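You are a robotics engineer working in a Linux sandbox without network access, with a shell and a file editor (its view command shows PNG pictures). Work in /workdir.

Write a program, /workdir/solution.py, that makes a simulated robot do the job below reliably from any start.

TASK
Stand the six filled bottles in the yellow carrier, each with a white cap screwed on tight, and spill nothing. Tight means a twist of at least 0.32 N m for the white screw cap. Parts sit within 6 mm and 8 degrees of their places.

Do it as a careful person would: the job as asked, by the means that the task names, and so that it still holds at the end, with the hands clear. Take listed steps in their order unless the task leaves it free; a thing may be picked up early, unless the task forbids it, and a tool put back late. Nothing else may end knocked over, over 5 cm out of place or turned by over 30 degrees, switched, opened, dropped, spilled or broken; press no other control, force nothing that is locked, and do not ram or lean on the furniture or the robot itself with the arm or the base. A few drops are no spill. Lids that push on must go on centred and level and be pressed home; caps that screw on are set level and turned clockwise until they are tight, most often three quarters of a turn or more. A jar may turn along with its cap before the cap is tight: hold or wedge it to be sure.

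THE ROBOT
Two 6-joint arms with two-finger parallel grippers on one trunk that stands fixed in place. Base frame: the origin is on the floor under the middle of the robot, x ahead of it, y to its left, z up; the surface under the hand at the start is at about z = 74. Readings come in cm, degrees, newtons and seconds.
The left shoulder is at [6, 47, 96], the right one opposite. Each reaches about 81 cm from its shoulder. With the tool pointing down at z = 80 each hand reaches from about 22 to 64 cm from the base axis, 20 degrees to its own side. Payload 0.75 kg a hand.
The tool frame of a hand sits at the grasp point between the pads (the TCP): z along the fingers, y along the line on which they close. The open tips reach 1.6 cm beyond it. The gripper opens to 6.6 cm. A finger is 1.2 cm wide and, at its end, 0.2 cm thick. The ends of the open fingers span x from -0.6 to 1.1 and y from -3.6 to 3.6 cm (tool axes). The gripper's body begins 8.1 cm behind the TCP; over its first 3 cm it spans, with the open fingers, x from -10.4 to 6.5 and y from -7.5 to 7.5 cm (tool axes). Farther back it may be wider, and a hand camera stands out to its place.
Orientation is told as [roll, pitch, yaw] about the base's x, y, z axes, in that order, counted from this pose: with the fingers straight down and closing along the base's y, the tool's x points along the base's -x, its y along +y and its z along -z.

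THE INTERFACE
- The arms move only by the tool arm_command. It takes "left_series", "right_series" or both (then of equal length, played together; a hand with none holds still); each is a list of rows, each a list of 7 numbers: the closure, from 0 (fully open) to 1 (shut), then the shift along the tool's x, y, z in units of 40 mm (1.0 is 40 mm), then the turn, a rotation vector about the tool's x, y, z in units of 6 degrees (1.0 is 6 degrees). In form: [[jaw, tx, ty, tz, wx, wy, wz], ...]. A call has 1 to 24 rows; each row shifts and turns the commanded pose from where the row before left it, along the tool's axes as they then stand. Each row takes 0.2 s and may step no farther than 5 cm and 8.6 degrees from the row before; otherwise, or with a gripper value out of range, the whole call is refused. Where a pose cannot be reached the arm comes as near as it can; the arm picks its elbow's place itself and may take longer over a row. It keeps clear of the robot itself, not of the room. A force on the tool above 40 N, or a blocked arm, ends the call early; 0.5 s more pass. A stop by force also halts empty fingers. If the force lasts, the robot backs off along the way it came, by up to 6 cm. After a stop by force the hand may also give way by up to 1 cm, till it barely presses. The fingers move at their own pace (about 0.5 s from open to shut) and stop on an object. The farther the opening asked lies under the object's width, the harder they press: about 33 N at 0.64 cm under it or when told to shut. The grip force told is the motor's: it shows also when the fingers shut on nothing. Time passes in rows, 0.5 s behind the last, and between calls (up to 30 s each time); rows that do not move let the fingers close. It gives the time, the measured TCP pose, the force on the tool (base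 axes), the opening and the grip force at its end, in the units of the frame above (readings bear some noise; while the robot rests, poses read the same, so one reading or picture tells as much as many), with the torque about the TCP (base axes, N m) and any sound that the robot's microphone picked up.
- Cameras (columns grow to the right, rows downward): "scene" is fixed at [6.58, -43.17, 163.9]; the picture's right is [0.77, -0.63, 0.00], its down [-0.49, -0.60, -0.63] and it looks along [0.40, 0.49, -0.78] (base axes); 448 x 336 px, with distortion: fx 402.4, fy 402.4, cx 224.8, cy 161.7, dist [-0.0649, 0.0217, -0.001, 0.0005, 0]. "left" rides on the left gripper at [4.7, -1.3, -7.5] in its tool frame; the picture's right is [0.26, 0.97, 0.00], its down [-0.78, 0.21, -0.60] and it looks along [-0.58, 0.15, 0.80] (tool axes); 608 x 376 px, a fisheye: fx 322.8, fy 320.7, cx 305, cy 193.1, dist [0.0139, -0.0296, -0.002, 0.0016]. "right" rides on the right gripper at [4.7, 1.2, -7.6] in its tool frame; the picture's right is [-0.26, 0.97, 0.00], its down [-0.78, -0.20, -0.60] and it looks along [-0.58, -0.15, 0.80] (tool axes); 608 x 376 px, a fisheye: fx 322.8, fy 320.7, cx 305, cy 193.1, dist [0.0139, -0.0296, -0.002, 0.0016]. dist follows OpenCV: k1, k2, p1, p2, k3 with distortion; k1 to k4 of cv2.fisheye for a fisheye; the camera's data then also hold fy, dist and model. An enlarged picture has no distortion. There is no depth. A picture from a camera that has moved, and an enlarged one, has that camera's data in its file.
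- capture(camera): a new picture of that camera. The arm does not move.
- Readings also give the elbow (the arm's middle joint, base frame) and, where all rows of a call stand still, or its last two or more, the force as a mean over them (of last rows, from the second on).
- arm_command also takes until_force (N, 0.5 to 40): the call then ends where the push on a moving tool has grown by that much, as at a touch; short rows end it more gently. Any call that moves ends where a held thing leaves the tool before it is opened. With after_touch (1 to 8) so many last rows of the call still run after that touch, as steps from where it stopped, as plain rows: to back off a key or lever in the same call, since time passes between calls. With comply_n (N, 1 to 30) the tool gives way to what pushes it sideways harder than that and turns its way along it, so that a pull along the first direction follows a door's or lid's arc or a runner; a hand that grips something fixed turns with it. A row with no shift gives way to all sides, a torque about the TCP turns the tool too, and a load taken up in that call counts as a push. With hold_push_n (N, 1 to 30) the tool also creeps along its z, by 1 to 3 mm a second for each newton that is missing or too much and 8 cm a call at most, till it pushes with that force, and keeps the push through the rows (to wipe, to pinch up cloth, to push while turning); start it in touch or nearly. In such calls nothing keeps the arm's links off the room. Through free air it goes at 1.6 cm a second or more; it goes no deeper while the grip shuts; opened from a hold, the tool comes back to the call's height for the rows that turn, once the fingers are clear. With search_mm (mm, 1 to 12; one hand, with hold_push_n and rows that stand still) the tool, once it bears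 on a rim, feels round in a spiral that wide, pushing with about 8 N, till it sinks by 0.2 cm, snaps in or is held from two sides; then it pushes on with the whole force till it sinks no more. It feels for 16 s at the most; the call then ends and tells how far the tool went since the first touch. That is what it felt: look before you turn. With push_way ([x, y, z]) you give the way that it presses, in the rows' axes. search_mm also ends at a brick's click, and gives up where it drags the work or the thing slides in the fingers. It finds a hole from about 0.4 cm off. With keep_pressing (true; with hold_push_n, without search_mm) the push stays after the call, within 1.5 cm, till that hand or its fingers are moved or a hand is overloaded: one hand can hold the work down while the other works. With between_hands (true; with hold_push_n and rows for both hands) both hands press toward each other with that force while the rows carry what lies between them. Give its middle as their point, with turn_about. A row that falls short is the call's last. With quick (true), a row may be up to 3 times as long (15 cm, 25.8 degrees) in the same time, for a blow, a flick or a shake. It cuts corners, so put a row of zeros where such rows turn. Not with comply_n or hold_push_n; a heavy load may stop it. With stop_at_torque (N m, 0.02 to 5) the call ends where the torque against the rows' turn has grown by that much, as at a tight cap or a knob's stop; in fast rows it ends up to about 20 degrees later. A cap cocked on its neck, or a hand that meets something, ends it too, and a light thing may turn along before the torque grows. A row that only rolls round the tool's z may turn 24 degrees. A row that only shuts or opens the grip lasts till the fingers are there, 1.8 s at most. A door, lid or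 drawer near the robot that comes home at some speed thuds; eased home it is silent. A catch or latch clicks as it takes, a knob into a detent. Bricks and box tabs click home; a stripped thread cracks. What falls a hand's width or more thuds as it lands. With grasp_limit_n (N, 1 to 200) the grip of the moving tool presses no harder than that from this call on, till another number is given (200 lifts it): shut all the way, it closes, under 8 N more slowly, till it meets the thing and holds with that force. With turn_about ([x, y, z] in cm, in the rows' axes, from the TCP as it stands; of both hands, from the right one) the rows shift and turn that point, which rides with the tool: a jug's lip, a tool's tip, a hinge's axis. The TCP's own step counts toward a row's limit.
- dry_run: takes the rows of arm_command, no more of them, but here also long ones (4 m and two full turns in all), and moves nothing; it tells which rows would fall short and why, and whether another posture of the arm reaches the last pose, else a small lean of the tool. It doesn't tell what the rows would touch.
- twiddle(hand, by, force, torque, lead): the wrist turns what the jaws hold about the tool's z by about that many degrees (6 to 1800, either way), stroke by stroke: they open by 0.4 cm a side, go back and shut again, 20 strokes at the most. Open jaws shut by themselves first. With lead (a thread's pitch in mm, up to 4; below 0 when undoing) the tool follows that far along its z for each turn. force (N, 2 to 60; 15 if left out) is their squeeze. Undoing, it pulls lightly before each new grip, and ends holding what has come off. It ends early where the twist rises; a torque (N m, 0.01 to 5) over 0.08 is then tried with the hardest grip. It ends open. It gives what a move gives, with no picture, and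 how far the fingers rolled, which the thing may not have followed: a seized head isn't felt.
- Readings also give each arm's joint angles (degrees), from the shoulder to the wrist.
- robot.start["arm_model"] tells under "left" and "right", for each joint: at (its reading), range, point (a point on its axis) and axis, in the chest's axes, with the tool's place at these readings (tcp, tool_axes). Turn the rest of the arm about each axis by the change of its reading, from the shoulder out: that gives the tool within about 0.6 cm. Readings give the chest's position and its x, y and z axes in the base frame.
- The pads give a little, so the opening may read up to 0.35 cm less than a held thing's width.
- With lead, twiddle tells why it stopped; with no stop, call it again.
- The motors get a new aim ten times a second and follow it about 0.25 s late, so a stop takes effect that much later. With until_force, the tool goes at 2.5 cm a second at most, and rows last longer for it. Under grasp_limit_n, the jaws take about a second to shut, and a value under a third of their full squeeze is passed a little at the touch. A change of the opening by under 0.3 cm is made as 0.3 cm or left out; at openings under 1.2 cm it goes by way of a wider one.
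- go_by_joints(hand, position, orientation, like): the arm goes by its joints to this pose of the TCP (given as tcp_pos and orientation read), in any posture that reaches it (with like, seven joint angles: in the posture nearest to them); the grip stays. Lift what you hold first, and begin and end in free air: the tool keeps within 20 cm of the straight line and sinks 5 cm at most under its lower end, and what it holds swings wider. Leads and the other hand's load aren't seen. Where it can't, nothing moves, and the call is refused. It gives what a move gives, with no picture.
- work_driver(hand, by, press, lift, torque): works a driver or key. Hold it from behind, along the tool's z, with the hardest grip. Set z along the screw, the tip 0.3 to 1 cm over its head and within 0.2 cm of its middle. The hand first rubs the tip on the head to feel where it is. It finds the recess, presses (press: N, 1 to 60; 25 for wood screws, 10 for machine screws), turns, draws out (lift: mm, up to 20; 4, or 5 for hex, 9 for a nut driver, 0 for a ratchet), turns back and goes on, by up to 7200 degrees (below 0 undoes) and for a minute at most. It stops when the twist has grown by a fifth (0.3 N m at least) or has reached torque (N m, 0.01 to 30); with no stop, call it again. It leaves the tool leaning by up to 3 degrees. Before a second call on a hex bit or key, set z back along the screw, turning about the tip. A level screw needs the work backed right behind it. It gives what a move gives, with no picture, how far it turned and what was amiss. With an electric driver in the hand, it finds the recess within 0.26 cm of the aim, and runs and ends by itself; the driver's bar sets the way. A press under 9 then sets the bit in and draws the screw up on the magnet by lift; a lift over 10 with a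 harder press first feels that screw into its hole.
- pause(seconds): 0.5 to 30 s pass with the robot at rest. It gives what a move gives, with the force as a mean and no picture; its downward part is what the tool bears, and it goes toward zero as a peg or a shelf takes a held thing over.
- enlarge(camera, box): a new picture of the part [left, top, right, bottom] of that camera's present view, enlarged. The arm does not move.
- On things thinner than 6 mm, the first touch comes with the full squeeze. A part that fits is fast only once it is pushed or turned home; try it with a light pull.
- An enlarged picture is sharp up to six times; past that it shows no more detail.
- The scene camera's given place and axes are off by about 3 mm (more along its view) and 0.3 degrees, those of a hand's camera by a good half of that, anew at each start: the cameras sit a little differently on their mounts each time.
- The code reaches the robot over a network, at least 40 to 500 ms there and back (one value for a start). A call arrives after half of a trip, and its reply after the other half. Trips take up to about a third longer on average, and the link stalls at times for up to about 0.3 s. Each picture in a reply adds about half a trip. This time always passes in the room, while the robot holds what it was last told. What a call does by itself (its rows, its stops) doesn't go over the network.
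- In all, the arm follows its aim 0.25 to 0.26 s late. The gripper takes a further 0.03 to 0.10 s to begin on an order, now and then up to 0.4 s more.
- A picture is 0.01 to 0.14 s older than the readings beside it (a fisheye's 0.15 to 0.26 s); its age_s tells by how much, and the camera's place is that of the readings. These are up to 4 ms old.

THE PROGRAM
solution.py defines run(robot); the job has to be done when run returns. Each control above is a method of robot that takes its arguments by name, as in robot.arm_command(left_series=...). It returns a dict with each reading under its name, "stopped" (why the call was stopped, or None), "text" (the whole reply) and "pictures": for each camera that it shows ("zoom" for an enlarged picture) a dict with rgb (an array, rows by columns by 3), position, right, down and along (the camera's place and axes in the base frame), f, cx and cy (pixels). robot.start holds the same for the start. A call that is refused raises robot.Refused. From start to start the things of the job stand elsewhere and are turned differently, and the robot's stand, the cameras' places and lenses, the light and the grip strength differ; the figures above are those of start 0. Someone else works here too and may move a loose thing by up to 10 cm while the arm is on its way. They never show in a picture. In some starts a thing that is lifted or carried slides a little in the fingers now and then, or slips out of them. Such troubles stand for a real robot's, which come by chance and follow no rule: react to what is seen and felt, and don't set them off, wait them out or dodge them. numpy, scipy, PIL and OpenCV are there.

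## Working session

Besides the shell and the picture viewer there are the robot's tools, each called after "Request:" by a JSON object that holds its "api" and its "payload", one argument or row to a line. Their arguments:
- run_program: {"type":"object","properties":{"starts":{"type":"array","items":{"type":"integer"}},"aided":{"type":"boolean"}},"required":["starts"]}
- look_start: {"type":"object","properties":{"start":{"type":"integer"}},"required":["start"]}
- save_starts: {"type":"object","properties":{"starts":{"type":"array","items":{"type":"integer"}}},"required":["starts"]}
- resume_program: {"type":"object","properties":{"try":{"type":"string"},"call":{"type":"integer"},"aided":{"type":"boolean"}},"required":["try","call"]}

Start 0 reads:
clock: 0.0
left_tcp_pos: [30.82, 17.27, 108.69]
left_orientation: [0.6, 0.6, -0.1]
left_force: [0.4, -0.3, -1.0]
left_torque: [-0.03, 0.01, -0.02]
left_finger_gap: 6.6
left_grasp_force: 0.1
left_joint angles: [50.1, 6.4, 0.0, 76.8, 0.1, 97.7, 50.0]
left_elbow: [11.89, 39.9, 125.11]
right_tcp_pos: [33.14, -11.96, 98.23]
right_orientation: [-0.7, 0.4, 0.3]
right_force: [-0.8, -1.1, -0.1]
right_torque: [0.02, 0.0, -0.02]
right_finger_gap: 6.6
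right_grasp_force: 0.0
right_joint angles: [52.3, 18.0, 0.0, 80.6, -0.1, 82.3, 51.9]
right_elbow: [15.18, -35.19, 122.67]
chest position: [-0.01, -0.02, 96.01]
chest axes: [[1.0, 0.0004, 0.0], [-0.0004, 1.0, 0.0], [0.0, 0.0, 1.0]]
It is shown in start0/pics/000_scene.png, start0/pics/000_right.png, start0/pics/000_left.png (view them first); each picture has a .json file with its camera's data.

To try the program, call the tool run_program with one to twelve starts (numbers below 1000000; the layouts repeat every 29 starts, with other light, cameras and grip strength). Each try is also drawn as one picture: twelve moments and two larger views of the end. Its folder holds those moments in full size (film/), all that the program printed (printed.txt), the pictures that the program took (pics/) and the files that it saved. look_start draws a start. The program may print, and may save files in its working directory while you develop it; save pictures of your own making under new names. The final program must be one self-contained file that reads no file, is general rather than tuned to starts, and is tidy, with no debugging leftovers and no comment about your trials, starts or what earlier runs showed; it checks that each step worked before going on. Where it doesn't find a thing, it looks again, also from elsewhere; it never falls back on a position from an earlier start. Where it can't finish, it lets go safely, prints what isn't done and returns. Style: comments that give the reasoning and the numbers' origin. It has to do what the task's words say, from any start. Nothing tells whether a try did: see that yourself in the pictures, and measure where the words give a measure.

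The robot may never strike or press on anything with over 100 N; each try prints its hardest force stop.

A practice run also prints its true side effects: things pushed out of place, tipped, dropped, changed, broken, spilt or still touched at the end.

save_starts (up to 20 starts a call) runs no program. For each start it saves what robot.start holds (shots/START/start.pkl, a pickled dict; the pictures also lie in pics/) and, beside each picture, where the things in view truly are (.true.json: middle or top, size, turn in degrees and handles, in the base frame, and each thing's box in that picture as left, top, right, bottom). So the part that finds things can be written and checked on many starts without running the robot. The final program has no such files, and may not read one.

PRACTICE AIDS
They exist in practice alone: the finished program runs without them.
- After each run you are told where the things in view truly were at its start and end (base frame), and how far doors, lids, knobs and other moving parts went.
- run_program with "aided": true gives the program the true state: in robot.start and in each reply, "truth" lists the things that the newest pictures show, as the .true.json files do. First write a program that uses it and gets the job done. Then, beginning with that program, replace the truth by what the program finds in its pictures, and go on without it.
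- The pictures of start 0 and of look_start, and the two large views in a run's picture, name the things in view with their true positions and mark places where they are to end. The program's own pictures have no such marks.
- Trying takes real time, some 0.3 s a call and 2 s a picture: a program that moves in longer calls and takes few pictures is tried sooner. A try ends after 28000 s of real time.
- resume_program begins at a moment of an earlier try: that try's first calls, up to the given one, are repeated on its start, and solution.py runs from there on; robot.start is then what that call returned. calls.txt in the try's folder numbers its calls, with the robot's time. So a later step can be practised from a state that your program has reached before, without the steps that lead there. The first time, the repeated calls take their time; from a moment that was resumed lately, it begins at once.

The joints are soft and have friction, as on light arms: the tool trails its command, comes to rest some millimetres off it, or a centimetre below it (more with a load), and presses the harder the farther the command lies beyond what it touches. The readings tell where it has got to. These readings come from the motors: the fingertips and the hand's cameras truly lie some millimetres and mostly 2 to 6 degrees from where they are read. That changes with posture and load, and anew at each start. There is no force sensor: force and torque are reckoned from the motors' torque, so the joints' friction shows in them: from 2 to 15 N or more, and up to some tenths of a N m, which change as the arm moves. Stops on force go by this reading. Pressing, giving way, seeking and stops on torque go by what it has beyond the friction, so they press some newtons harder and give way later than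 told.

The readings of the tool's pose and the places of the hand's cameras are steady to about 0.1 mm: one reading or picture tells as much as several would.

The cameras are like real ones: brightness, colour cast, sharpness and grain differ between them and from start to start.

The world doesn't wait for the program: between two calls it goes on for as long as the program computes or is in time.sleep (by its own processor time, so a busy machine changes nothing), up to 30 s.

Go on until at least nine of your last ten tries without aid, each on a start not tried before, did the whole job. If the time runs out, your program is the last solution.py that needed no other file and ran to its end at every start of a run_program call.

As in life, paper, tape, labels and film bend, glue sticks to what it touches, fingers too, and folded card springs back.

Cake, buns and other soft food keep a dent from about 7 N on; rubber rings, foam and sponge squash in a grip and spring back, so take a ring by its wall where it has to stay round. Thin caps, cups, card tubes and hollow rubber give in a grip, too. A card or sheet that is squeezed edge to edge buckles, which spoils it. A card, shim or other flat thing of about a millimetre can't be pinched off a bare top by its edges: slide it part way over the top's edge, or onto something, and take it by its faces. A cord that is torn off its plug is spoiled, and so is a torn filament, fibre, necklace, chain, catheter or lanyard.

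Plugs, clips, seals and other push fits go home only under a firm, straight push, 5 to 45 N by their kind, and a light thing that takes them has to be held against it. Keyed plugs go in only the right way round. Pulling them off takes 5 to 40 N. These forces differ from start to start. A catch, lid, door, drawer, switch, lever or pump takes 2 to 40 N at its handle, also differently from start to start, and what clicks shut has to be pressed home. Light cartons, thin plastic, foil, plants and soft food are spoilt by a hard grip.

```bash
cd /workdir; ls -laR . | head -50; cat start0/pics/*.json; nproc; free -g; python3 -c "import cv2,numpy,scipy;print(cv2.__version__,numpy.__version__,scipy.__version__)"
```

```text
.:
total 16
drwxr-xr-x  4 agent agent 4096 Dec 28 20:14 .
drwxr-xr-x 22 root  root  4096 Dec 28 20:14 ..
drwxr-xr-x  2 agent agent 4096 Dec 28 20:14 pics
drwxr-xr-x  3 agent agent 4096 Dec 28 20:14 start0

./pics:
total 8
drwxr-xr-x 2 agent agent 4096 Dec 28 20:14 .
drwxr-xr-x 4 agent agent 4096 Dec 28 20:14 ..

./start0:
total 12
drwxr-xr-x 3 agent agent 4096 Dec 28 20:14 .
drwxr-xr-x 4 agent agent 4096 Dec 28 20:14 ..
drwxr-xr-x 2 agent agent 4096 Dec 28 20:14 pics

./start0/pics:
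total 888
drwxr-xr-x 2 agent agent   4096 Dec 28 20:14 .
drwxr-xr-x 3 agent agent   4096 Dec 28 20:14 ..
-rw-r--r-- 1 agent agent    272 Jan  1  1970 000_left.json
-rw-r--r-- 1 agent agent 297926 Jan  1  1970 000_left.png
-rw-r--r-- 1 agent agent    274 Jan  1  1970 000_right.json
-rw-r--r-- 1 agent agent 375366 Jan  1  1970 000_right.png
-rw-r--r-- 1 agent agent    272 Jan  1  1970 000_scene.json
-rw-r--r-- 1 agent agent 210705 Jan  1  1970 000_scene.png
{"position": [26.19, 15.98, 116.28], "right": [-0.2559, 0.9666, 0.0137], "down": [0.7818, 0.1986, 0.5912], "along": [0.5687, 0.1619, -0.8065], "f": 322.8, "cx": 305.0, "cy": 193.1, "fy": 320.7, "dist": [0.0139, -0.0296, -0.002, 0.0016], "model": "fisheye", "age_s": 0.222}{"position": [28.44, -10.66, 105.77], "right": [0.2491, 0.9683, -0.0139], "down": [0.7811, -0.1923, 0.594], "along": [0.5726, -0.1588, -0.8043], "f": 322.8, "cx": 305.0, "cy": 193.1, "fy": 320.7, "dist": [0.0139, -0.0296, -0.002, 0.0016], "model": "fisheye", "age_s": 0.254}{"position": [6.58, -43.17, 163.9], "right": [0.7729, -0.6345, 0.0], "down": [-0.4924, -0.5998, -0.6307], "along": [0.4002, 0.4875, -0.776], "f": 402.4, "cx": 224.8, "cy": 161.7, "fy": 402.4, "dist": [-0.0649, 0.0217, -0.001, 0.0005, 0], "model": "radial", "age_s": 0.033}2
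               total        used        free      shared  buff/cache   available
Mem:               3           0           3           0           0           3
Swap:              0           0           0
4.12.0 2.3.5 1.16.1
```

View /workdir/start0/pics/000_scene.png

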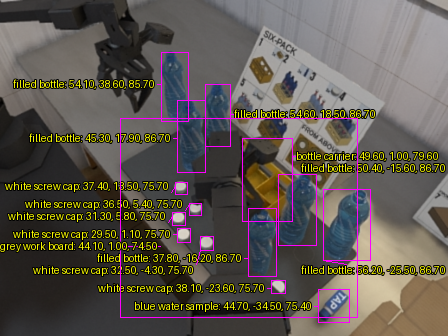

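View /workdir/start0/pics/000_right.png

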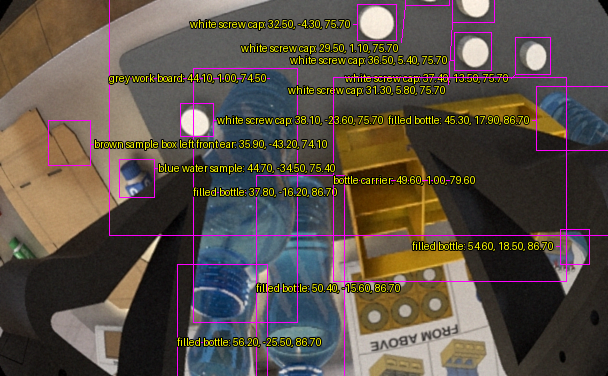

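View /workdir/start0/pics/000_left.png

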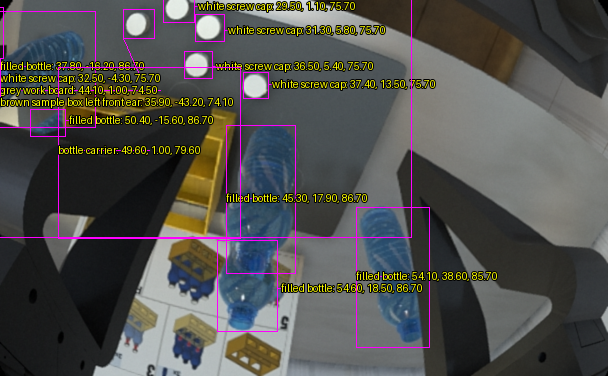

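Request:
{"api": "save_starts", "payload": {
  "starts": [0,1,2,3,4,5,6,7,8,9,10,11,12,13,14]
}}

```text
shots/0: start.pkl, pics/000_scene.true.json, pics/000_right.true.json, pics/000_left.true.json
shots/1: start.pkl, pics/000_scene.true.json, pics/000_right.true.json, pics/000_left.true.json
shots/2: start.pkl, pics/000_scene.true.json, pics/000_right.true.json, pics/000_left.true.json
shots/3: start.pkl, pics/000_scene.true.json, pics/000_right.true.json, pics/000_left.true.json
shots/4: start.pkl, pics/000_scene.true.json, pics/000_right.true.json, pics/000_left.true.json
shots/5: start.pkl, pics/000_scene.true.json, pics/000_right.true.json, pics/000_left.true.json
shots/6: start.pkl, pics/000_scene.true.json, pics/000_right.true.json, pics/000_left.true.json
shots/7: start.pkl, pics/000_scene.true.json, pics/000_right.true.json, pics/000_left.true.json
shots/8: start.pkl, pics/000_scene.true.json, pics/000_right.true.json, pics/000_left.true.json
shots/9: start.pkl, pics/000_scene.true.json, pics/000_right.true.json, pics/000_left.true.json
shots/10: start.pkl, pics/000_scene.true.json, pics/000_right.true.json, pics/000_left.true.json
shots/11: start.pkl, pics/000_scene.true.json, pics/000_right.true.json, pics/000_left.true.json
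shots/12: start.pkl, pics/000_scene.true.json, pics/000_right.true.json, pics/000_left.true.json
shots/13: start.pkl, pics/000_scene.true.json, pics/000_right.true.json, pics/000_left.true.json
shots/14: start.pkl, pics/000_scene.true.json, pics/000_right.true.json, pics/000_left.true.json
```

```bash
cd /workdir; ls -R shots/0; cat shots/0/pics/000_scene.true.json; echo; python3 -c "
import pickle
d=pickle.load(open('shots/0/start.pkl','rb'))
for k,v in d.items():
    if k=='pictures':
        for c,p in v.items(): print(c,{a:(b if a!='rgb' else b.shape) for a,b in p.items()})
    else: print(k,v)
"
```

```text
shots/0:
pics
start.pkl

shots/0/pics:
000_left.json
000_left.png
000_left.true.json
000_right.json
000_right.png
000_right.true.json
000_scene.json
000_scene.png
000_scene.true.json
{"time_s": 0.0, "things": [{"name": "filled bottle", "centre": [54.6, 18.5, 86.7], "size": [6.5, 6.2, 23.4], "yaw": -90.0, "tilt": 0, "foot_top_z": [75.0, 98.4], "box": [205, 84, 230, 146]}, {"name": "filled bottle", "centre": [54.1, 38.6, 85.7], "size": [6.5, 6.2, 23.4], "yaw": -49.0, "tilt": 0, "foot_top_z": [74.0, 97.4], "box": [161, 52, 188, 121]}, {"name": "filled bottle", "centre": [45.3, 17.9, 86.7], "size": [6.5, 6.2, 23.4], "yaw": 104.0, "tilt": 0, "foot_top_z": [75.0, 98.4], "box": [177, 100, 205, 172]}, {"name": "filled bottle", "centre": [50.4, -15.6, 86.7], "size": [6.5, 6.2, 23.4], "yaw": -166.0, "tilt": 0, "foot_top_z": [75.0, 98.4], "box": [278, 174, 316, 245]}, {"name": "filled bottle", "centre": [56.2, -25.5, 86.7], "size": [6.5, 6.2, 23.4], "yaw": -45.0, "tilt": 0, "foot_top_z": [75.0, 98.4], "box": [323, 189, 370, 260]}, {"name": "filled bottle", "centre": [37.8, -16.2, 86.7], "size": [6.5, 6.2, 23.4], "yaw": 70.0, "tilt": 0, "foot_top_z": [75.0, 98.4], "box": [248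, 208, 276, 276]}, {"name": "white screw cap", "centre": [29.5, 1.1, 75.7], "size": [3.2, 3.1, 1.4], "yaw": 98.0, "tilt": 0, "foot_top_z": [75.0, 76.3], "box": [177, 228, 190, 242]}, {"name": "white screw cap", "centre": [37.4, 13.5, 75.7], "size": [3.2, 3.1, 1.4], "yaw": -100.0, "tilt": 0, "foot_top_z": [75.0, 76.3], "box": [175, 182, 187, 194]}, {"name": "white screw cap", "centre": [36.5, 5.4, 75.7], "size": [3.2, 3.1, 1.4], "yaw": 70.0, "tilt": 0, "foot_top_z": [75.0, 76.3], "box": [189, 203, 201, 215]}, {"name": "white screw cap", "centre": [31.3, 5.8, 75.7], "size": [3.2, 3.1, 1.4], "yaw": -88.0, "tilt": 0, "foot_top_z": [75.0, 76.3], "box": [172, 212, 185, 225]}, {"name": "white screw cap", "centre": [38.1, -23.6, 75.7], "size": [3.2, 3.1, 1.4], "yaw": -163.0, "tilt": 0, "foot_top_z": [75.0, 76.3], "box": [271, 280, 285, 293]}, {"name": "white screw cap", "centre": [32.5, -4.3, 75.7], "size": [3.2, 3.1, 1.4], "yaw": -128.0, "tilt": 0, "foot_top_z": [75.0, 76.3], "box": [200, 236, 213, 250]}, {"name": "grey work board", "centre": [44.1, 1.0, 74.5], "size": [62.0, 31.0, 1.0], "yaw": -90.0, "tilt": 0, "foot_top_z": [74.0, 75.0], "box": [120, 118, 357, 317]}, {"name": "bottle carrier", "centre": [49.6, 1.0, 79.6], "size": [22.2, 14.9, 9.2], "yaw": -90.0, "tilt": 0, "foot_top_z": [75.0, 84.2], "box": [242, 138, 292, 221]}, {"name": "blue water sample", "centre": [44.7, -34.5, 75.4], "size": [7.5, 2.8, 2.8], "yaw": -178.0, "tilt": 0, "foot_top_z": [74.0, 76.8], "box": [318, 289, 349, 322]}, {"name": "brown sample box left front ear", "centre": [35.9, -43.2, 74.1], "handles": [[33.8, -44.1, 74.1]], "moves": "turns", "axis": [0.0, 1.0, 0.0], "pivot": [38.6, -43.1, 74.1], "now": -0.0, "shut_open": [90.0, 0.0]}]}
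stopped None
text clock: 0.0
left_tcp_pos: [30.82, 17.27, 108.69]
left_orientation: [0.6, 0.6, -0.1]
left_force: [0.4, -0.3, -1.0]
left_torque: [-0.03, 0.01, -0.02]
left_finger_gap: 6.6
left_grasp_force: 0.1
left_joint angles: [50.1, 6.4, 0.0, 76.8, 0.1, 97.7, 50.0]
left_elbow: [11.89, 39.9, 125.11]
right_tcp_pos: [33.14, -11.96, 98.23]
right_orientation: [-0.7, 0.4, 0.3]
right_force: [-0.8, -1.1, -0.1]
right_torque: [0.02, 0.0, -0.02]
right_finger_gap: 6.6
right_grasp_force: 0.0
right_joint angles: [52.3, 18.0, 0.0, 80.6, -0.1, 82.3, 51.9]
right_elbow: [15.18, -35.19, 122.67]
chest position: [-0.01, -0.02, 96.01]
chest axes: [[1.0, 0.0004, 0.0], [-0.0004, 1.0, 0.0], [0.0, 0.0, 1.0]]
clock 0.0
left_tcp_pos [30.82, 17.27, 108.69]
left_orientation [0.6, 0.6, -0.1]
left_force [0.4, -0.3, -1.0]
left_torque [-0.03, 0.01, -0.02]
left_finger_gap 6.6
left_grasp_force 0.1
left_joint angles [50.1, 6.4, 0.0, 76.8, 0.1, 97.7, 50.0]
left_elbow [11.89, 39.9, 125.11]
right_tcp_pos [33.14, -11.96, 98.23]
right_orientation [-0.7, 0.4, 0.3]
right_force [-0.8, -1.1, -0.1]
right_torque [0.02, 0.0, -0.02]
right_finger_gap 6.6
right_grasp_force 0.0
right_joint angles [52.3, 18.0, 0.0, 80.6, -0.1, 82.3, 51.9]
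right_elbow [15.18, -35.19, 122.67]
chest position [-0.01, -0.02, 96.01]
chest axes [[1.0, 0.0004, 0.0], [-0.0004, 1.0, 0.0], [0.0, 0.0, 1.0]]
scene {'position': array([  6.58, -43.17, 163.9 ]), 'right': array([ 0.7729, -0.6345,  0.    ]), 'down': array([-0.4924, -0.5998, -0.6307]), 'along': array([ 0.4002,  0.4875, -0.776 ]), 'f': 402.4, 'cx': 224.8, 'cy': 161.7, 'fy': 402.4, 'dist': array([-0.0649,  0.0217, -0.001 ,  0.0005,  0.    ]), 'model': 'radial', 'age_s': 0.033, 'rgb': (336, 448, 3)}
right {'position': array([ 28.44, -10.66, 105.77]), 'right': array([ 0.2491,  0.9683, -0.0139]), 'down': array([ 0.7811, -0.1923,  0.594 ]), 'along': array([ 0.5726, -0.1588, -0.8043]), 'f': 322.8, 'cx': 305.0, 'cy': 193.1, 'fy': 320.7, 'dist': array([ 0.0139, -0.0296, -0.002 ,  0.0016]), 'model': 'fisheye', 'age_s': 0.254, 'rgb': (376, 608, 3)}
left {'position': array([ 26.19,  15.98, 116.28]), 'right': array([-0.2559,  0.9666,  0.0137]), 'down': array([0.7818, 0.1986, 0.5912]), 'along': array([ 0.5687,  0.1619, -0.8065]), 'f': 322.8, 'cx': 305.0, 'cy': 193.1, 'fy': 320.7, 'dist': array([ 0.0139, -0.0296, -0.002 ,  0.0016]), 'model': 'fisheye', 'age_s': 0.222, 'rgb': (376, 608, 3)}
arm_model {'left': {'at': [50.07, 6.44, 0.0, 76.84, 0.11, 97.66, 49.95], 'range': [[-175.0, 175.0], [-104.0, 70.0], [0.0, 0.0], [2.0, 178.0], [-175.0, 175.0], [-105.0, 126.0], [-175.0, 175.0]], 'point': [[6.0, 47.0, -4.8], [6.0, 47.0, 0.0], [6.0, 47.0, 0.0], [11.96, 39.88, 29.14], [24.7, 24.65, 31.49], [31.08, 17.04, 32.66], [30.95, 17.15, 22.18]], 'axis': [[0.0, 0.0, -1.0], [0.7669, 0.6418, 0.0], [0.0, 0.0, 0.0], [0.7669, 0.6418, 0.0], [-0.6374, 0.7616, -0.1171], [0.767, 0.6416, -0.002], [0.0119, -0.0112, 0.9999]], 'slides': [False, False, False, False, False, False, False], 'tcp': [30.85, 17.26, 12.69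], 'tool_axes': [[-0.9999, 0.0015, 0.0111], [0.0016, 0.9999, 0.0112], [-0.0111, 0.0112, -0.9999]]}, 'right': {'at': [52.26, 18.01, 0.0, 80.61, -0.06, 82.26, 51.89], 'range': [[-175.0, 175.0], [-104.0, 70.0], [0.0, 0.0], [2.0, 178.0], [-175.0, 175.0], [-105.0, 126.0], [-175.0, 175.0]], 'point': [[6.0, -47.0, -4.81], [6.0, -47.0, 0.0], [6.0, -47.0, 0.0], [15.14, -35.19, 26.69], [27.25, -19.55, 23.69], [33.3, -11.73, 22.19], [33.21, -11.87, 11.72]], 'axis': [[0.0, 0.0, 1.0], [-0.7908, 0.6121, 0.0], [0.0, 0.0, 0.0], [-0.7908, 0.6121, 0.0], [0.6052, 0.7818, -0.1499], [-0.7909, 0.612, -0.0011], [-0.0085, -0.0127, -0.9999]], 'slides': [False, False, False, False, False, False, False], 'tcp': [33.14, -11.99, 2.22], 'tool_axes': [[-1.0, -0.0057, 0.0078], [-0.0058, 0.9999, -0.0127], [-0.0077, -0.0127, -0.9999]]}}
```

Request:
{"api": "save_starts", "payload": {
  "starts": [15,16,17,18,19,20,21,22,23,24,25,26,27,28]
}}

```text
shots/15: start.pkl, pics/000_scene.true.json, pics/000_right.true.json, pics/000_left.true.json
shots/16: start.pkl, pics/000_scene.true.json, pics/000_right.true.json, pics/000_left.true.json
start 17: the simulator could not run this start; take another
shots/18: start.pkl, pics/000_scene.true.json, pics/000_right.true.json, pics/000_left.true.json
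shots/19: start.pkl, pics/000_scene.true.json, pics/000_right.true.json, pics/000_left.true.json
shots/20: start.pkl, pics/000_scene.true.json, pics/000_right.true.json, pics/000_left.true.json
shots/21: start.pkl, pics/000_scene.true.json, pics/000_right.true.json, pics/000_left.true.json
shots/22: start.pkl, pics/000_scene.true.json, pics/000_right.true.json, pics/000_left.true.json
shots/23: start.pkl, pics/000_scene.true.json, pics/000_right.true.json, pics/000_left.true.json
shots/24: start.pkl, pics/000_scene.true.json, pics/000_right.true.json, pics/000_left.true.json
shots/25: start.pkl, pics/000_scene.true.json, pics/000_right.true.json, pics/000_left.true.json
shots/26: start.pkl, pics/000_scene.true.json, pics/000_right.true.json, pics/000_left.true.json
shots/27: start.pkl, pics/000_scene.true.json, pics/000_right.true.json, pics/000_left.true.json
shots/28: start.pkl, pics/000_scene.true.json, pics/000_right.true.json, pics/000_left.true.json
```

```bash
cd /workdir; mkdir -p dev; cat > dev/mont.py <<'E'
import pickle,glob,cv2,numpy as np,os,json
ss=sorted(int(os.path.basename(p)) for p in glob.glob('shots/*'))
for k in range(0,len(ss),12):
    ims=[]
    for s in ss[k:k+12]:
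        d=pickle.load(open(f'shots/{s}/start.pkl','rb'))
        im=d['pictures']['scene']['rgb'][:,:,::-1].copy()
        cv2.putText(im,str(s),(5,20),0,0.7,(0,255,255),2)
        ims.append(im)
    while len(ims)<12: ims.append(ims[0]*0)
    cv2.imwrite(f'dev/m{k//12}.png',np.vstack([np.hstack(ims[i:i+4]) for i in (0,4,8)]))
for s in ss:
    d=pickle.load(open(f'shots/{s}/start.pkl','rb'))
    T={}
    for c in ('scene','left','right'):
        for t in json.load(open(f'shots/{s}/pics/000_{c}.true.json'))['things']:
            T[(t['name'],tuple(t['centre']))]=t
    print('==',s,'L',d['left_tcp_pos'],'R',d['right_tcp_pos'],'chest',d['chest position'],'cam',d['pictures']['scene']['position'])
    print(' B',[(k[1][0],k[1][1],t['foot_top_z'][0]) for k,t in T.items() if k[0]=='filled bottle'], set(tuple(t['size']) for k,t in T.items() if k[0]=='filled bottle'))
    print(' C',[(k[1][0],k[1][1],t['foot_top_z'][0])+((t['tilt'],) if t['tilt'] else ()) for k,t in T.items() if k[0]=='white screw cap'], set(tuple(t['size']) for k,t in T.items() if k[0]=='white screw cap'))
    print(' O',[(k[0],k[1],t.get('size'),t.get('yaw')) for k,t in T.items() if k[0] in('bottle carrier','grey work board')], [k[0] for k in T if k[0] not in ('filled bottle','white screw cap','bottle carrier','grey work board')])
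E
python3 dev/mont.py
```

```text
== 0 L [30.82, 17.27, 108.69] R [33.14, -11.96, 98.23] chest [-0.01, -0.02, 96.01] cam [  6.58 -43.17 163.9 ]
 B [(54.6, 18.5, 75.0), (54.1, 38.6, 74.0), (45.3, 17.9, 75.0), (50.4, -15.6, 75.0), (56.2, -25.5, 75.0), (37.8, -16.2, 75.0)] {(6.5, 6.2, 23.4)}
 C [(29.5, 1.1, 75.0), (37.4, 13.5, 75.0), (36.5, 5.4, 75.0), (31.3, 5.8, 75.0), (38.1, -23.6, 75.0), (32.5, -4.3, 75.0)] {(3.2, 3.1, 1.4)}
 O [('grey work board', (44.1, 1.0, 74.5), [62.0, 31.0, 1.0], -90.0), ('bottle carrier', (49.6, 1.0, 79.6), [22.2, 14.9, 9.2], -90.0)] ['blue water sample', 'brown sample box left front ear']
== 1 L [36.69, 19.75, 100.59] R [34.06, -9.22, 103.61] chest [-0.0, 0.01, 95.99] cam [ 16.7  -63.91 150.03]
 B [(61.9, 15.5, 75.0), (57.6, 33.5, 74.0), (49.6, 16.0, 75.0), (59.6, -21.5, 75.0), (56.6, -31.0, 75.0), (46.2, -25.0, 75.0)] {(6.5, 6.2, 23.4)}
 C [(34.4, 12.4, 75.0), (43.8, 7.3, 75.0), (34.7, 3.3, 75.0), (36.3, 18.4, 75.0), (36.5, -3.7, 75.0), (43.1, -13.5, 75.0)] {(3.2, 3.1, 1.4)}
 O [('grey work board', (49.1, -4.0, 74.5), [62.0, 31.0, 1.0], -90.0), ('bottle carrier', (54.6, -4.0, 79.6), [22.2, 14.9, 9.2], -90.0)] ['blue water sample']
== 2 L [32.19, 14.64, 103.87] R [29.95, -18.75, 109.43] chest [-0.01, 0.0, 96.0] cam [ -5.09  48.99 189.92]
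 B [(54.6, 8.5, 75.0), (59.2, 21.3, 75.0), (43.0, 15.0, 75.0), (57.2, -26.6, 75.0), (51.6, -36.0, 75.0), (36.1, -35.9, 75.0)] {(6.5, 6.2, 23.4)}
 C [(32.3, 10.3, 75.0), (38.8, 0.9, 75.0), (29.9, -27.7, 75.0), (30.7, 1.9, 75.0), (47.2, -27.7, 75.0), (38.8, -9.0, 75.0)] {(3.2, 3.1, 1.4)}
 O [('bottle carrier', (49.6, -9.0, 79.6), [22.2, 14.9, 9.2], -90.0), ('grey work board', (44.1, -9.0, 74.5), [62.0, 31.0, 1.0], -90.0)] ['blue water sample']
== 3 L [30.14, 18.51, 109.48] R [33.6, -10.61, 98.23] chest [-0.0, -0.02, 95.99] cam [ 18.97  65.75 145.23]
 B [(51.5, 18.7, 75.0), (54.9, 29.1, 75.0), (32.6, 1.2, 75.0), (54.6, -16.5, 75.0), (51.6, -26.0, 75.0), (44.6, -19.0, 75.0)] {(6.5, 6.2, 23.4)}
 C [(30.9, 17.7, 75.0), (30.0, 26.8, 75.0), (30.4, -23.4, 75.0), (32.4, 10.6, 75.0), (29.3, -17.8, 75.0), (34.1, -11.9, 75.0)] {(3.2, 3.1, 1.4)}
 O [('grey work board', (44.1, 1.0, 74.5), [62.0, 31.0, 1.0], -90.0), ('bottle carrier', (49.6, 1.0, 79.6), [22.2, 14.9, 9.2], -90.0)] ['blue water sample', 'brown sample box left front ear']
== 4 L [28.41, 4.77, 105.7] R [38.1, -25.78, 104.37] chest [0.01, -0.01, 95.99] cam [ 30.29 -79.67 143.66]
 B [(59.6, 3.5, 75.0), (59.3, 12.5, 75.0), (45.3, 4.9, 75.0), (52.8, -32.1, 75.0), (56.6, -41.0, 75.0), (43.5, -40.5, 75.0)] {(6.5, 6.2, 23.4)}
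 C [(42.7, -4.8, 75.0), (35.8, -3.5, 75.0), (36.2, 12.7, 75.0), (41.1, -26.8, 75.0), (34.5, -34.3, 75.0), (43.0, -33.1, 75.0)] {(3.2, 3.1, 1.4)}
 O [('bottle carrier', (54.6, -14.0, 79.6), [22.2, 14.9, 9.2], -90.0), ('grey work board', (49.1, -14.0, 74.5), [62.0, 31.0, 1.0], -90.0)] ['blue water sample', 'brown sample box left front ear']
== 5 L [34.7, 5.97, 98.11] R [32.65, -26.1, 107.28] chest [0.02, 0.0, 96.0] cam [  16.15 -134.72  196.54]
 B [(56.3, 6.7, 75.0), (54.1, 26.9, 74.0), (46.7, 3.2, 75.0), (54.6, -31.5, 75.0), (34.3, -39.4, 75.0), (45.6, -35.1, 75.0)] {(6.5, 6.2, 23.4)}
 C [(36.1, 8.6, 75.0), (33.8, -9.5, 75.0), (44.8, 11.7, 75.0), (29.9, -29.6, 75.0), (56.1, -40.3, 75.0), (35.3, -20.9, 75.0)] {(3.2, 3.1, 1.4)}
 O [('bottle carrier', (49.6, -14.0, 79.6), [22.2, 14.9, 9.2], -90.0), ('grey work board', (44.1, -14.0, 74.5), [62.0, 31.0, 1.0], -90.0)] ['blue water sample']
== 6 L [33.37, 11.4, 103.19] R [33.71, -24.69, 109.78] chest [0.01, 0.0, 95.99] cam [ 12.32 -81.55 143.05]
 B [(63.0, 14.9, 74.0), (51.6, 13.0, 75.0), (35.5, 12.4, 75.0), (50.5, -31.1, 75.0), (48.1, -40.6, 75.0), (34.8, -38.2, 75.0)] {(6.5, 6.2, 23.4)}
 C [(42.3, 0.6, 75.0), (30.4, -17.8, 75.0), (31.2, -3.4, 75.0), (29.8, -10.9, 75.0), (37.6, -24.2, 75.0), (38.7, -11.2, 75.0)] {(3.2, 3.1, 1.4)}
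 O [('bottle carrier', (49.6, -14.0, 79.6), [22.2, 14.9, 9.2], -90.0), ('grey work board', (44.1, -14.0, 74.5), [62.0, 31.0, 1.0], -90.0)] ['blue water sample']
== 7 L [26.58, 11.29, 107.35] R [35.76, -21.45, 102.18] chest [0.0, 0.0, 96.01] cam [ 19.6   -9.78 175.11]
 B [(49.6, 13.5, 75.0), (53.3, 26.6, 75.0), (42.9, 22.2, 75.0), (45.7, -21.0, 75.0), (46.6, -31.0, 75.0), (36.3, -24.4, 75.0)] {(6.5, 6.2, 23.4)}
 C [(28.6, 15.5, 75.0), (36.0, 22.9, 75.0), (28.1, -18.9, 75.0), (53.9, -20.0, 75.0), (33.7, -12.5, 75.0), (26.7, -24.9, 75.0)] {(3.2, 3.1, 1.4)}
 O [('bottle carrier', (44.6, -4.0, 79.6), [22.2, 14.9, 9.2], -90.0), ('grey work board', (39.1, -4.0, 74.5), [62.0, 31.0, 1.0], -90.0)] ['blue water sample', 'brown sample box left side']
== 8 L [34.49, 23.58, 108.85] R [28.1, -6.43, 106.76] chest [0.01, -0.0, 95.98] cam [ 23.36  72.82 147.34]
 B [(54.6, 18.5, 75.0), (56.4, 38.7, 74.0), (43.1, 17.5, 75.0), (54.6, -16.5, 75.0), (54.8, -24.8, 75.0), (43.7, -21.5, 75.0)] {(6.5, 6.2, 23.4)}
 C [(37.9, 26.5, 75.0), (35.2, 18.1, 75.0), (44.8, 26.5, 75.0), (38.8, -3.7, 75.0), (30.2, -3.3, 75.0), (33.4, -19.2, 75.0)] {(3.2, 3.1, 1.4)}
 O [('grey work board', (44.1, 1.0, 74.5), [62.0, 31.0, 1.0], -90.0), ('bottle carrier', (49.6, 1.0, 79.6), [22.2, 14.9, 9.2], -90.0)] []
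== 9 L [28.03, 6.7, 104.78] R [29.58, -19.4, 108.95] chest [-0.01, 0.01, 95.99] cam [ 30.2  -75.49 147.13]
 B [(53.6, 8.7, 75.0), (55.7, 26.0, 74.0), (42.2, 12.9, 75.0), (47.1, -40.5, 75.0), (35.0, -39.8, 75.0), (46.2, -31.0, 75.0)] {(6.5, 6.2, 23.4)}
 C [(31.8, 10.8, 75.0), (39.1, -7.4, 75.0), (31.1, -7.8, 75.0), (39.1, 1.4, 75.0), (29.4, -17.4, 75.0), (30.4, -29.0, 75.0)] {(3.2, 3.1, 1.4)}
 O [('bottle carrier', (49.6, -14.0, 79.6), [22.2, 14.9, 9.2], -90.0), ('grey work board', (44.1, -14.0, 74.5), [62.0, 31.0, 1.0], -90.0)] []
== 10 L [32.53, 13.67, 102.67] R [32.18, -14.46, 101.73] chest [-0.01, 0.01, 95.98] cam [ 11.62 -89.66 177.72]
 B [(59.6, 8.5, 75.0), (58.4, 20.4, 75.0), (48.6, 16.4, 75.0), (60.7, -24.8, 75.0), (59.4, -35.4, 75.0), (46.8, -34.7, 75.0)] {(6.5, 6.2, 23.4)}
 C [(35.2, 15.7, 75.0), (39.9, 13.0, 75.0), (53.8, -24.9, 75.0), (36.3, -15.2, 75.0), (40.7, 1.3, 75.0), (45.3, -26.5, 75.0)] {(3.2, 3.1, 1.4)}
 O [('grey work board', (49.1, -9.0, 74.5), [62.0, 31.0, 1.0], -90.0), ('bottle carrier', (54.6, -9.0, 79.6), [22.2, 14.9, 9.2], -90.0)] ['blue water sample']
== 11 L [31.55, 16.0, 109.71] R [33.06, -12.36, 103.06] chest [0.0, 0.01, 96.0] cam [ 13.64 -41.32 161.99]
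 B [(54.6, 18.5, 75.0), (53.2, 39.1, 74.0), (44.6, 21.0, 75.0), (54.6, -16.5, 75.0), (51.6, -26.0, 75.0), (46.3, -15.4, 75.0)] {(6.5, 6.2, 23.4)}
 C [(30.7, 15.0, 75.0), (35.6, 3.6, 75.0), (36.5, 21.8, 75.0), (32.2, -2.5, 75.0), (38.7, -9.5, 75.0), (34.2, -19.0, 75.0)] {(3.2, 3.1, 1.4)}
 O [('bottle carrier', (49.6, 1.0, 79.6), [22.2, 14.9, 9.2], -90.0), ('grey work board', (44.1, 1.0, 74.5), [62.0, 31.0, 1.0], -90.0)] ['blue water sample', 'brown sample box left front ear']
== 12 L [30.8, 17.4, 109.18] R [32.91, -12.42, 98.21] chest [-0.01, -0.0, 96.0] cam [ 21.2    4.42 178.75]
 B [(54.6, 18.5, 75.0), (52.3, 39.1, 74.0), (34.1, 11.4, 75.0), (54.6, -16.5, 75.0), (51.6, -26.0, 75.0), (43.5, -15.8, 75.0)] {(6.5, 6.2, 23.4)}
 C [(35.4, 21.5, 75.0), (34.1, 27.0, 75.0), (30.0, -9.0, 75.0), (33.6, -2.8, 75.0), (34.3, -21.0, 75.0), (38.9, -7.2, 75.0)] {(3.2, 3.1, 1.4)}
 O [('grey work board', (44.1, 1.0, 74.5), [62.0, 31.0, 1.0], -90.0), ('bottle carrier', (49.6, 1.0, 79.6), [22.2, 14.9, 9.2], -90.0)] ['blue water sample', 'brown sample box left front ear']
== 13 L [32.94, 12.71, 104.7] R [36.88, -19.49, 102.06] chest [-0.0, 0.02, 96.0] cam [  8.65 -34.38 162.25]
 B [(54.6, 18.5, 75.0), (54.1, 38.6, 74.0), (32.3, 27.9, 75.0), (54.6, -16.5, 75.0), (51.6, -26.0, 75.0), (44.6, -19.0, 75.0)] {(6.5, 6.2, 23.4)}
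 C [(37.1, 18.7, 75.0), (42.7, 24.4, 75.0), (38.7, -2.4, 75.0), (35.7, -17.7, 75.0), (33.2, 12.8, 75.0), (33.4, -22.3, 75.0)] {(3.2, 3.1, 1.4)}
 O [('bottle carrier', (49.6, 1.0, 79.6), [22.2, 14.9, 9.2], -90.0), ('grey work board', (44.1, 1.0, 74.5), [62.0, 31.0, 1.0], -90.0)] ['blue water sample', 'brown sample box left front ear']
== 14 L [31.7, 15.51, 103.41] R [32.98, -12.58, 103.79] chest [-0.01, 0.01, 96.01] cam [  4.74 -11.31 210.02]
 B [(54.6, 8.5, 75.0), (53.0, 21.1, 75.0), (42.1, 15.4, 75.0), (54.6, -26.5, 75.0), (56.4, -35.4, 75.0), (36.5, -34.3, 75.0)] {(6.5, 6.2, 23.4)}
 C [(32.3, 17.1, 75.0), (37.2, -15.3, 75.0), (30.4, -13.4, 75.0), (42.2, 6.9, 75.0), (45.6, -31.1, 75.0), (30.7, -26.2, 75.0)] {(3.2, 3.1, 1.4)}
 O [('bottle carrier', (49.6, -9.0, 79.6), [22.2, 14.9, 9.2], -90.0), ('grey work board', (44.1, -9.0, 74.5), [62.0, 31.0, 1.0], -90.0)] ['blue water sample']
== 15 L [31.31, 16.41, 108.5] R [28.25, -5.73, 104.36] chest [-0.0, 0.01, 96.0] cam [-22.45 -50.08 114.42]
 B [(55.3, 21.6, 75.0), (54.3, 31.0, 75.0), (33.7, 13.4, 75.0), (54.6, -16.5, 75.0), (51.6, -26.0, 75.0), (44.6, -19.0, 75.0)] {(6.5, 6.2, 23.4)}
 C [(35.1, 24.8, 75.0), (30.6, -8.1, 75.0), (37.2, -13.3, 75.0), (37.8, -1.9, 75.0), (35.7, -25.2, 75.0), (30.0, -23.1, 75.0)] {(3.2, 3.1, 1.4)}
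 O [('grey work board', (44.1, 1.0, 74.5), [62.0, 31.0, 1.0], -90.0), ('bottle carrier', (49.6, 1.0, 79.6), [22.2, 14.9, 9.2], -90.0)] ['blue water sample']
== 16 L [34.8, 5.54, 102.32] R [36.61, -30.57, 101.44] chest [-0.0, 0.0, 96.01] cam [ -2.8  -89.63 224.7 ]
 B [(54.2, 11.5, 75.0), (55.1, 28.1, 74.0), (40.7, 15.2, 75.0), (56.7, -27.0, 75.0), (51.6, -36.0, 75.0), (42.1, -35.1, 75.0)] {(6.5, 6.2, 23.4)}
 C [(32.4, -20.5, 75.0), (44.0, 6.0, 75.0), (43.5, -26.8, 75.0), (30.0, -6.4, 75.0), (32.5, -33.0, 75.0), (30.9, -0.7, 75.0)] {(3.2, 3.1, 1.4)}
 O [('bottle carrier', (49.6, -9.0, 79.6), [22.2, 14.9, 9.2], -90.0), ('grey work board', (44.1, -9.0, 74.5), [62.0, 31.0, 1.0], -90.0)] ['blue water sample', 'brown sample box left front ear']
== 18 L [31.55, 15.88, 102.92] R [30.42, -17.95, 107.0] chest [-0.01, -0.0, 96.01] cam [ 20.12  72.04 146.73]
 B [(54.6, 18.5, 75.0), (52.8, 35.8, 74.0), (43.8, 25.2, 75.0), (55.6, -16.0, 75.0), (55.0, -25.8, 75.0), (45.2, -17.2, 75.0)] {(6.5, 6.2, 23.4)}
 C [(38.8, 10.2, 75.0), (29.2, 5.2, 75.0), (30.0, 27.3, 75.0), (30.4, -21.0, 75.0), (38.7, 1.7, 75.0), (33.6, -3.0, 75.0)] {(3.2, 3.1, 1.4)}
 O [('bottle carrier', (49.6, 1.0, 79.6), [22.2, 14.9, 9.2], -90.0), ('grey work board', (44.1, 1.0, 74.5), [62.0, 31.0, 1.0], -90.0)] ['blue water sample', 'brown sample box left front ear']
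== 19 L [31.66, 15.58, 104.36] R [32.39, -13.8, 102.02] chest [-0.0, -0.02, 96.0] cam [ 12.86 -18.4  177.34]
 B [(54.6, 18.5, 75.0), (58.5, 38.6, 74.0), (43.8, 25.1, 75.0), (56.2, -17.7, 75.0), (51.6, -26.0, 75.0), (42.6, -18.6, 75.0)] {(6.5, 6.2, 23.4)}
 C [(47.5, 18.3, 75.0), (37.1, 14.6, 75.0), (32.1, 25.6, 75.0), (36.0, -0.5, 75.0), (35.1, -20.2, 75.0)] {(3.2, 3.1, 1.4)}
 O [('bottle carrier', (49.6, 1.0, 79.6), [22.2, 14.9, 9.2], -90.0), ('grey work board', (44.1, 1.0, 74.5), [62.0, 31.0, 1.0], -90.0)] ['blue water sample', 'brown sample box left front ear', 'brown sample box left side']
== 20 L [36.91, 19.49, 100.6] R [32.42, -14.01, 106.06] chest [0.0, -0.0, 95.99] cam [-12.78 -83.22 215.28]
 B [(59.0, 16.5, 75.0), (56.6, 28.0, 75.0), (46.3, 23.2, 75.0), (61.1, -16.9, 75.0), (56.6, -26.0, 75.0), (40.6, -15.7, 75.0)] {(6.5, 6.2, 23.4)}
 C [(39.5, 24.8, 75.0), (42.9, 15.2, 75.0), (34.9, -5.1, 75.0), (41.8, -3.8, 75.0), (45.9, -26.0, 75.0), (39.4, -24.8, 75.0)] {(3.2, 3.1, 1.4)}
 O [('grey work board', (49.1, 1.0, 74.5), [62.0, 31.0, 1.0], -90.0), ('bottle carrier', (54.6, 1.0, 79.6), [22.2, 14.9, 9.2], -90.0)] ['blue water sample', 'brown sample box left front ear']
== 21 L [33.58, 10.83, 104.11] R [34.91, -22.86, 100.69] chest [0.01, -0.01, 96.0] cam [-52.25  72.28 210.78]
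 B [(56.6, 15.5, 75.0), (51.4, 26.1, 75.0), (39.3, 20.5, 75.0), (54.6, -21.5, 75.0), (51.6, -31.0, 75.0), (44.6, -24.0, 75.0)] {(6.5, 6.2, 23.4)}
 C [(32.9, -11.5, 75.0), (30.7, 22.2, 75.0), (36.8, -18.6, 75.0), (30.9, -1.1, 75.0), (31.0, -26.6, 75.0)] {(3.2, 3.1, 1.4)}
 O [('bottle carrier', (49.6, -4.0, 79.6), [22.2, 14.9, 9.2], -90.0), ('grey work board', (44.1, -4.0, 74.5), [62.0, 31.0, 1.0], -90.0)] ['blue water sample', 'brown sample box left front ear', 'brown sample box left side']
== 22 L [31.34, 16.38, 103.85] R [32.61, -13.4, 101.2] chest [0.02, -0.02, 96.0] cam [-19.89  79.05 224.61]
 B [(54.6, 18.5, 75.0), (53.3, 38.0, 74.0), (43.7, 27.3, 75.0), (54.6, -16.5, 75.0), (51.6, -26.0, 75.0), (46.0, -17.0, 75.0)] {(6.5, 6.2, 23.4)}
 C [(35.9, 27.1, 75.0), (33.2, 9.2, 75.0), (29.8, 1.7, 75.0), (36.6, -14.6, 75.0), (31.8, -11.5, 75.0), (38.7, -7.6, 75.0)] {(3.2, 3.1, 1.4)}
 O [('bottle carrier', (49.6, 1.0, 79.6), [22.2, 14.9, 9.2], -90.0), ('grey work board', (44.1, 1.0, 74.5), [62.0, 31.0, 1.0], -90.0)] ['blue water sample', 'brown sample box left front ear']
== 23 L [28.26, 5.76, 105.6] R [25.9, -12.78, 107.83] chest [-0.0, 0.01, 96.02] cam [ 13.15 -65.48 149.22]
 B [(52.4, 8.9, 75.0), (57.5, 28.6, 74.0), (34.7, 16.0, 75.0), (54.6, -26.5, 75.0), (48.0, -35.8, 75.0), (45.8, -25.6, 75.0)] {(6.5, 6.2, 23.4)}
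 C [(32.2, 0.2, 75.0), (38.2, -0.9, 75.0), (44.3, 9.1, 75.0), (31.3, -6.5, 75.0), (31.8, -32.2, 75.0), (37.1, -12.5, 75.0)] {(3.2, 3.1, 1.4)}
 O [('grey work board', (44.1, -9.0, 74.5), [62.0, 31.0, 1.0], -90.0), ('bottle carrier', (49.6, -9.0, 79.6), [22.2, 14.9, 9.2], -90.0)] []
== 24 L [26.29, 12.04, 109.2] R [31.9, -15.04, 101.9] chest [0.01, 0.0, 96.0] cam [ 26.54  30.83 171.2 ]
 B [(57.0, 18.0, 75.0), (59.2, 27.8, 75.0), (35.1, 18.5, 75.0), (54.6, -16.5, 75.0), (55.5, -25.3, 75.0), (40.3, -21.8, 75.0)] {(6.5, 6.2, 23.4)}
 C [(36.8, 27.3, 75.0), (45.7, 21.1, 75.0), (35.9, 1.9, 75.0), (33.1, -21.7, 75.0), (30.2, -9.6, 75.0), (37.1, -11.6, 75.0)] {(3.2, 3.1, 1.4)}
 O [('bottle carrier', (49.6, 1.0, 79.6), [22.2, 14.9, 9.2], -90.0), ('grey work board', (44.1, 1.0, 74.5), [62.0, 31.0, 1.0], -90.0)] ['blue water sample', 'brown sample box left front ear']
== 25 L [33.64, 10.68, 104.66] R [26.43, -11.53, 106.65] chest [-0.0, -0.01, 96.01] cam [ 21.43 -56.07 152.27]
 B [(59.6, 13.5, 75.0), (58.8, 25.7, 75.0), (49.0, 14.0, 75.0), (59.6, -21.5, 75.0), (56.6, -31.0, 75.0), (49.6, -24.0, 75.0)] {(6.5, 6.2, 23.4)}
 C [(41.3, -0.6, 75.0), (35.3, -4.9, 75.0), (35.0, 6.5, 75.0), (40.2, 12.6, 75.0), (36.2, -26.4, 75.0), (43.9, -31.0, 75.0)] {(3.2, 3.1, 1.4)}
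 O [('grey work board', (49.1, -4.0, 74.5), [62.0, 31.0, 1.0], -90.0), ('bottle carrier', (54.6, -4.0, 79.6), [22.2, 14.9, 9.2], -90.0)] []
== 26 L [32.94, 12.77, 104.95] R [32.84, -12.68, 98.24] chest [-0.0, 0.0, 96.0] cam [   1.14 -107.8   151.6 ]
 B [(53.7, 7.2, 75.0), (52.5, 21.7, 75.0), (44.6, 11.0, 75.0), (54.6, -26.5, 75.0), (59.1, -35.3, 75.0), (43.1, -29.7, 75.0)] {(6.5, 6.2, 23.4)}
 C [(34.5, 14.3, 75.0), (30.6, -25.2, 75.0), (30.4, -13.8, 75.0), (38.3, 3.0, 75.0), (34.9, -33.7, 75.0), (31.8, -5.2, 75.0)] {(3.2, 3.1, 1.4)}
 O [('grey work board', (44.1, -9.0, 74.5), [62.0, 31.0, 1.0], -90.0), ('bottle carrier', (49.6, -9.0, 79.6), [22.2, 14.9, 9.2], -90.0)] ['blue water sample', 'six-pack leaflet']
== 27 L [35.13, 22.65, 107.38] R [33.84, -9.79, 102.11] chest [-0.01, 0.0, 96.01] cam [ 13.43  -5.79 174.7 ]
 B [(52.9, 18.0, 75.0), (53.6, 28.4, 75.0), (32.1, 10.6, 75.0), (51.7, -15.5, 75.0), (51.6, -26.0, 75.0), (41.3, -17.8, 75.0)] {(6.5, 6.2, 23.4)}
 C [(37.1, 18.5, 75.0), (36.0, 26.2, 75.0), (44.7, 21.8, 75.0), (30.1, -5.2, 75.0), (44.4, 16.2, 75.0), (32.6, -24.6, 75.0)] {(3.2, 3.1, 1.4)}
 O [('bottle carrier', (49.6, 1.0, 79.6), [22.2, 14.9, 9.2], -90.0), ('grey work board', (44.1, 1.0, 74.5), [62.0, 31.0, 1.0], -90.0)] ['blue water sample', 'brown sample box left front ear']
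== 28 L [31.44, 16.26, 104.27] R [33.47, -10.98, 104.54] chest [-0.0, 0.01, 96.0] cam [ -3.45 -25.76 203.75]
 B [(54.6, 18.5, 75.0), (57.7, 27.5, 75.0), (36.2, -1.6, 75.0), (54.6, -16.5, 75.0), (51.6, -26.0, 75.0), (43.3, -23.5, 75.0)] {(6.5, 6.2, 23.4)}
 C [(30.9, 5.7, 75.0), (39.2, 25.9, 75.0), (32.3, 23.3, 75.0), (35.5, -8.6, 75.0), (32.1, -24.8, 75.0), (34.1, -13.8, 75.0)] {(3.2, 3.1, 1.4)}
 O [('bottle carrier', (49.6, 1.0, 79.6), [22.2, 14.9, 9.2], -90.0), ('grey work board', (44.1, 1.0, 74.5), [62.0, 31.0, 1.0], -90.0)] ['blue water sample', 'brown sample box left front ear']
```

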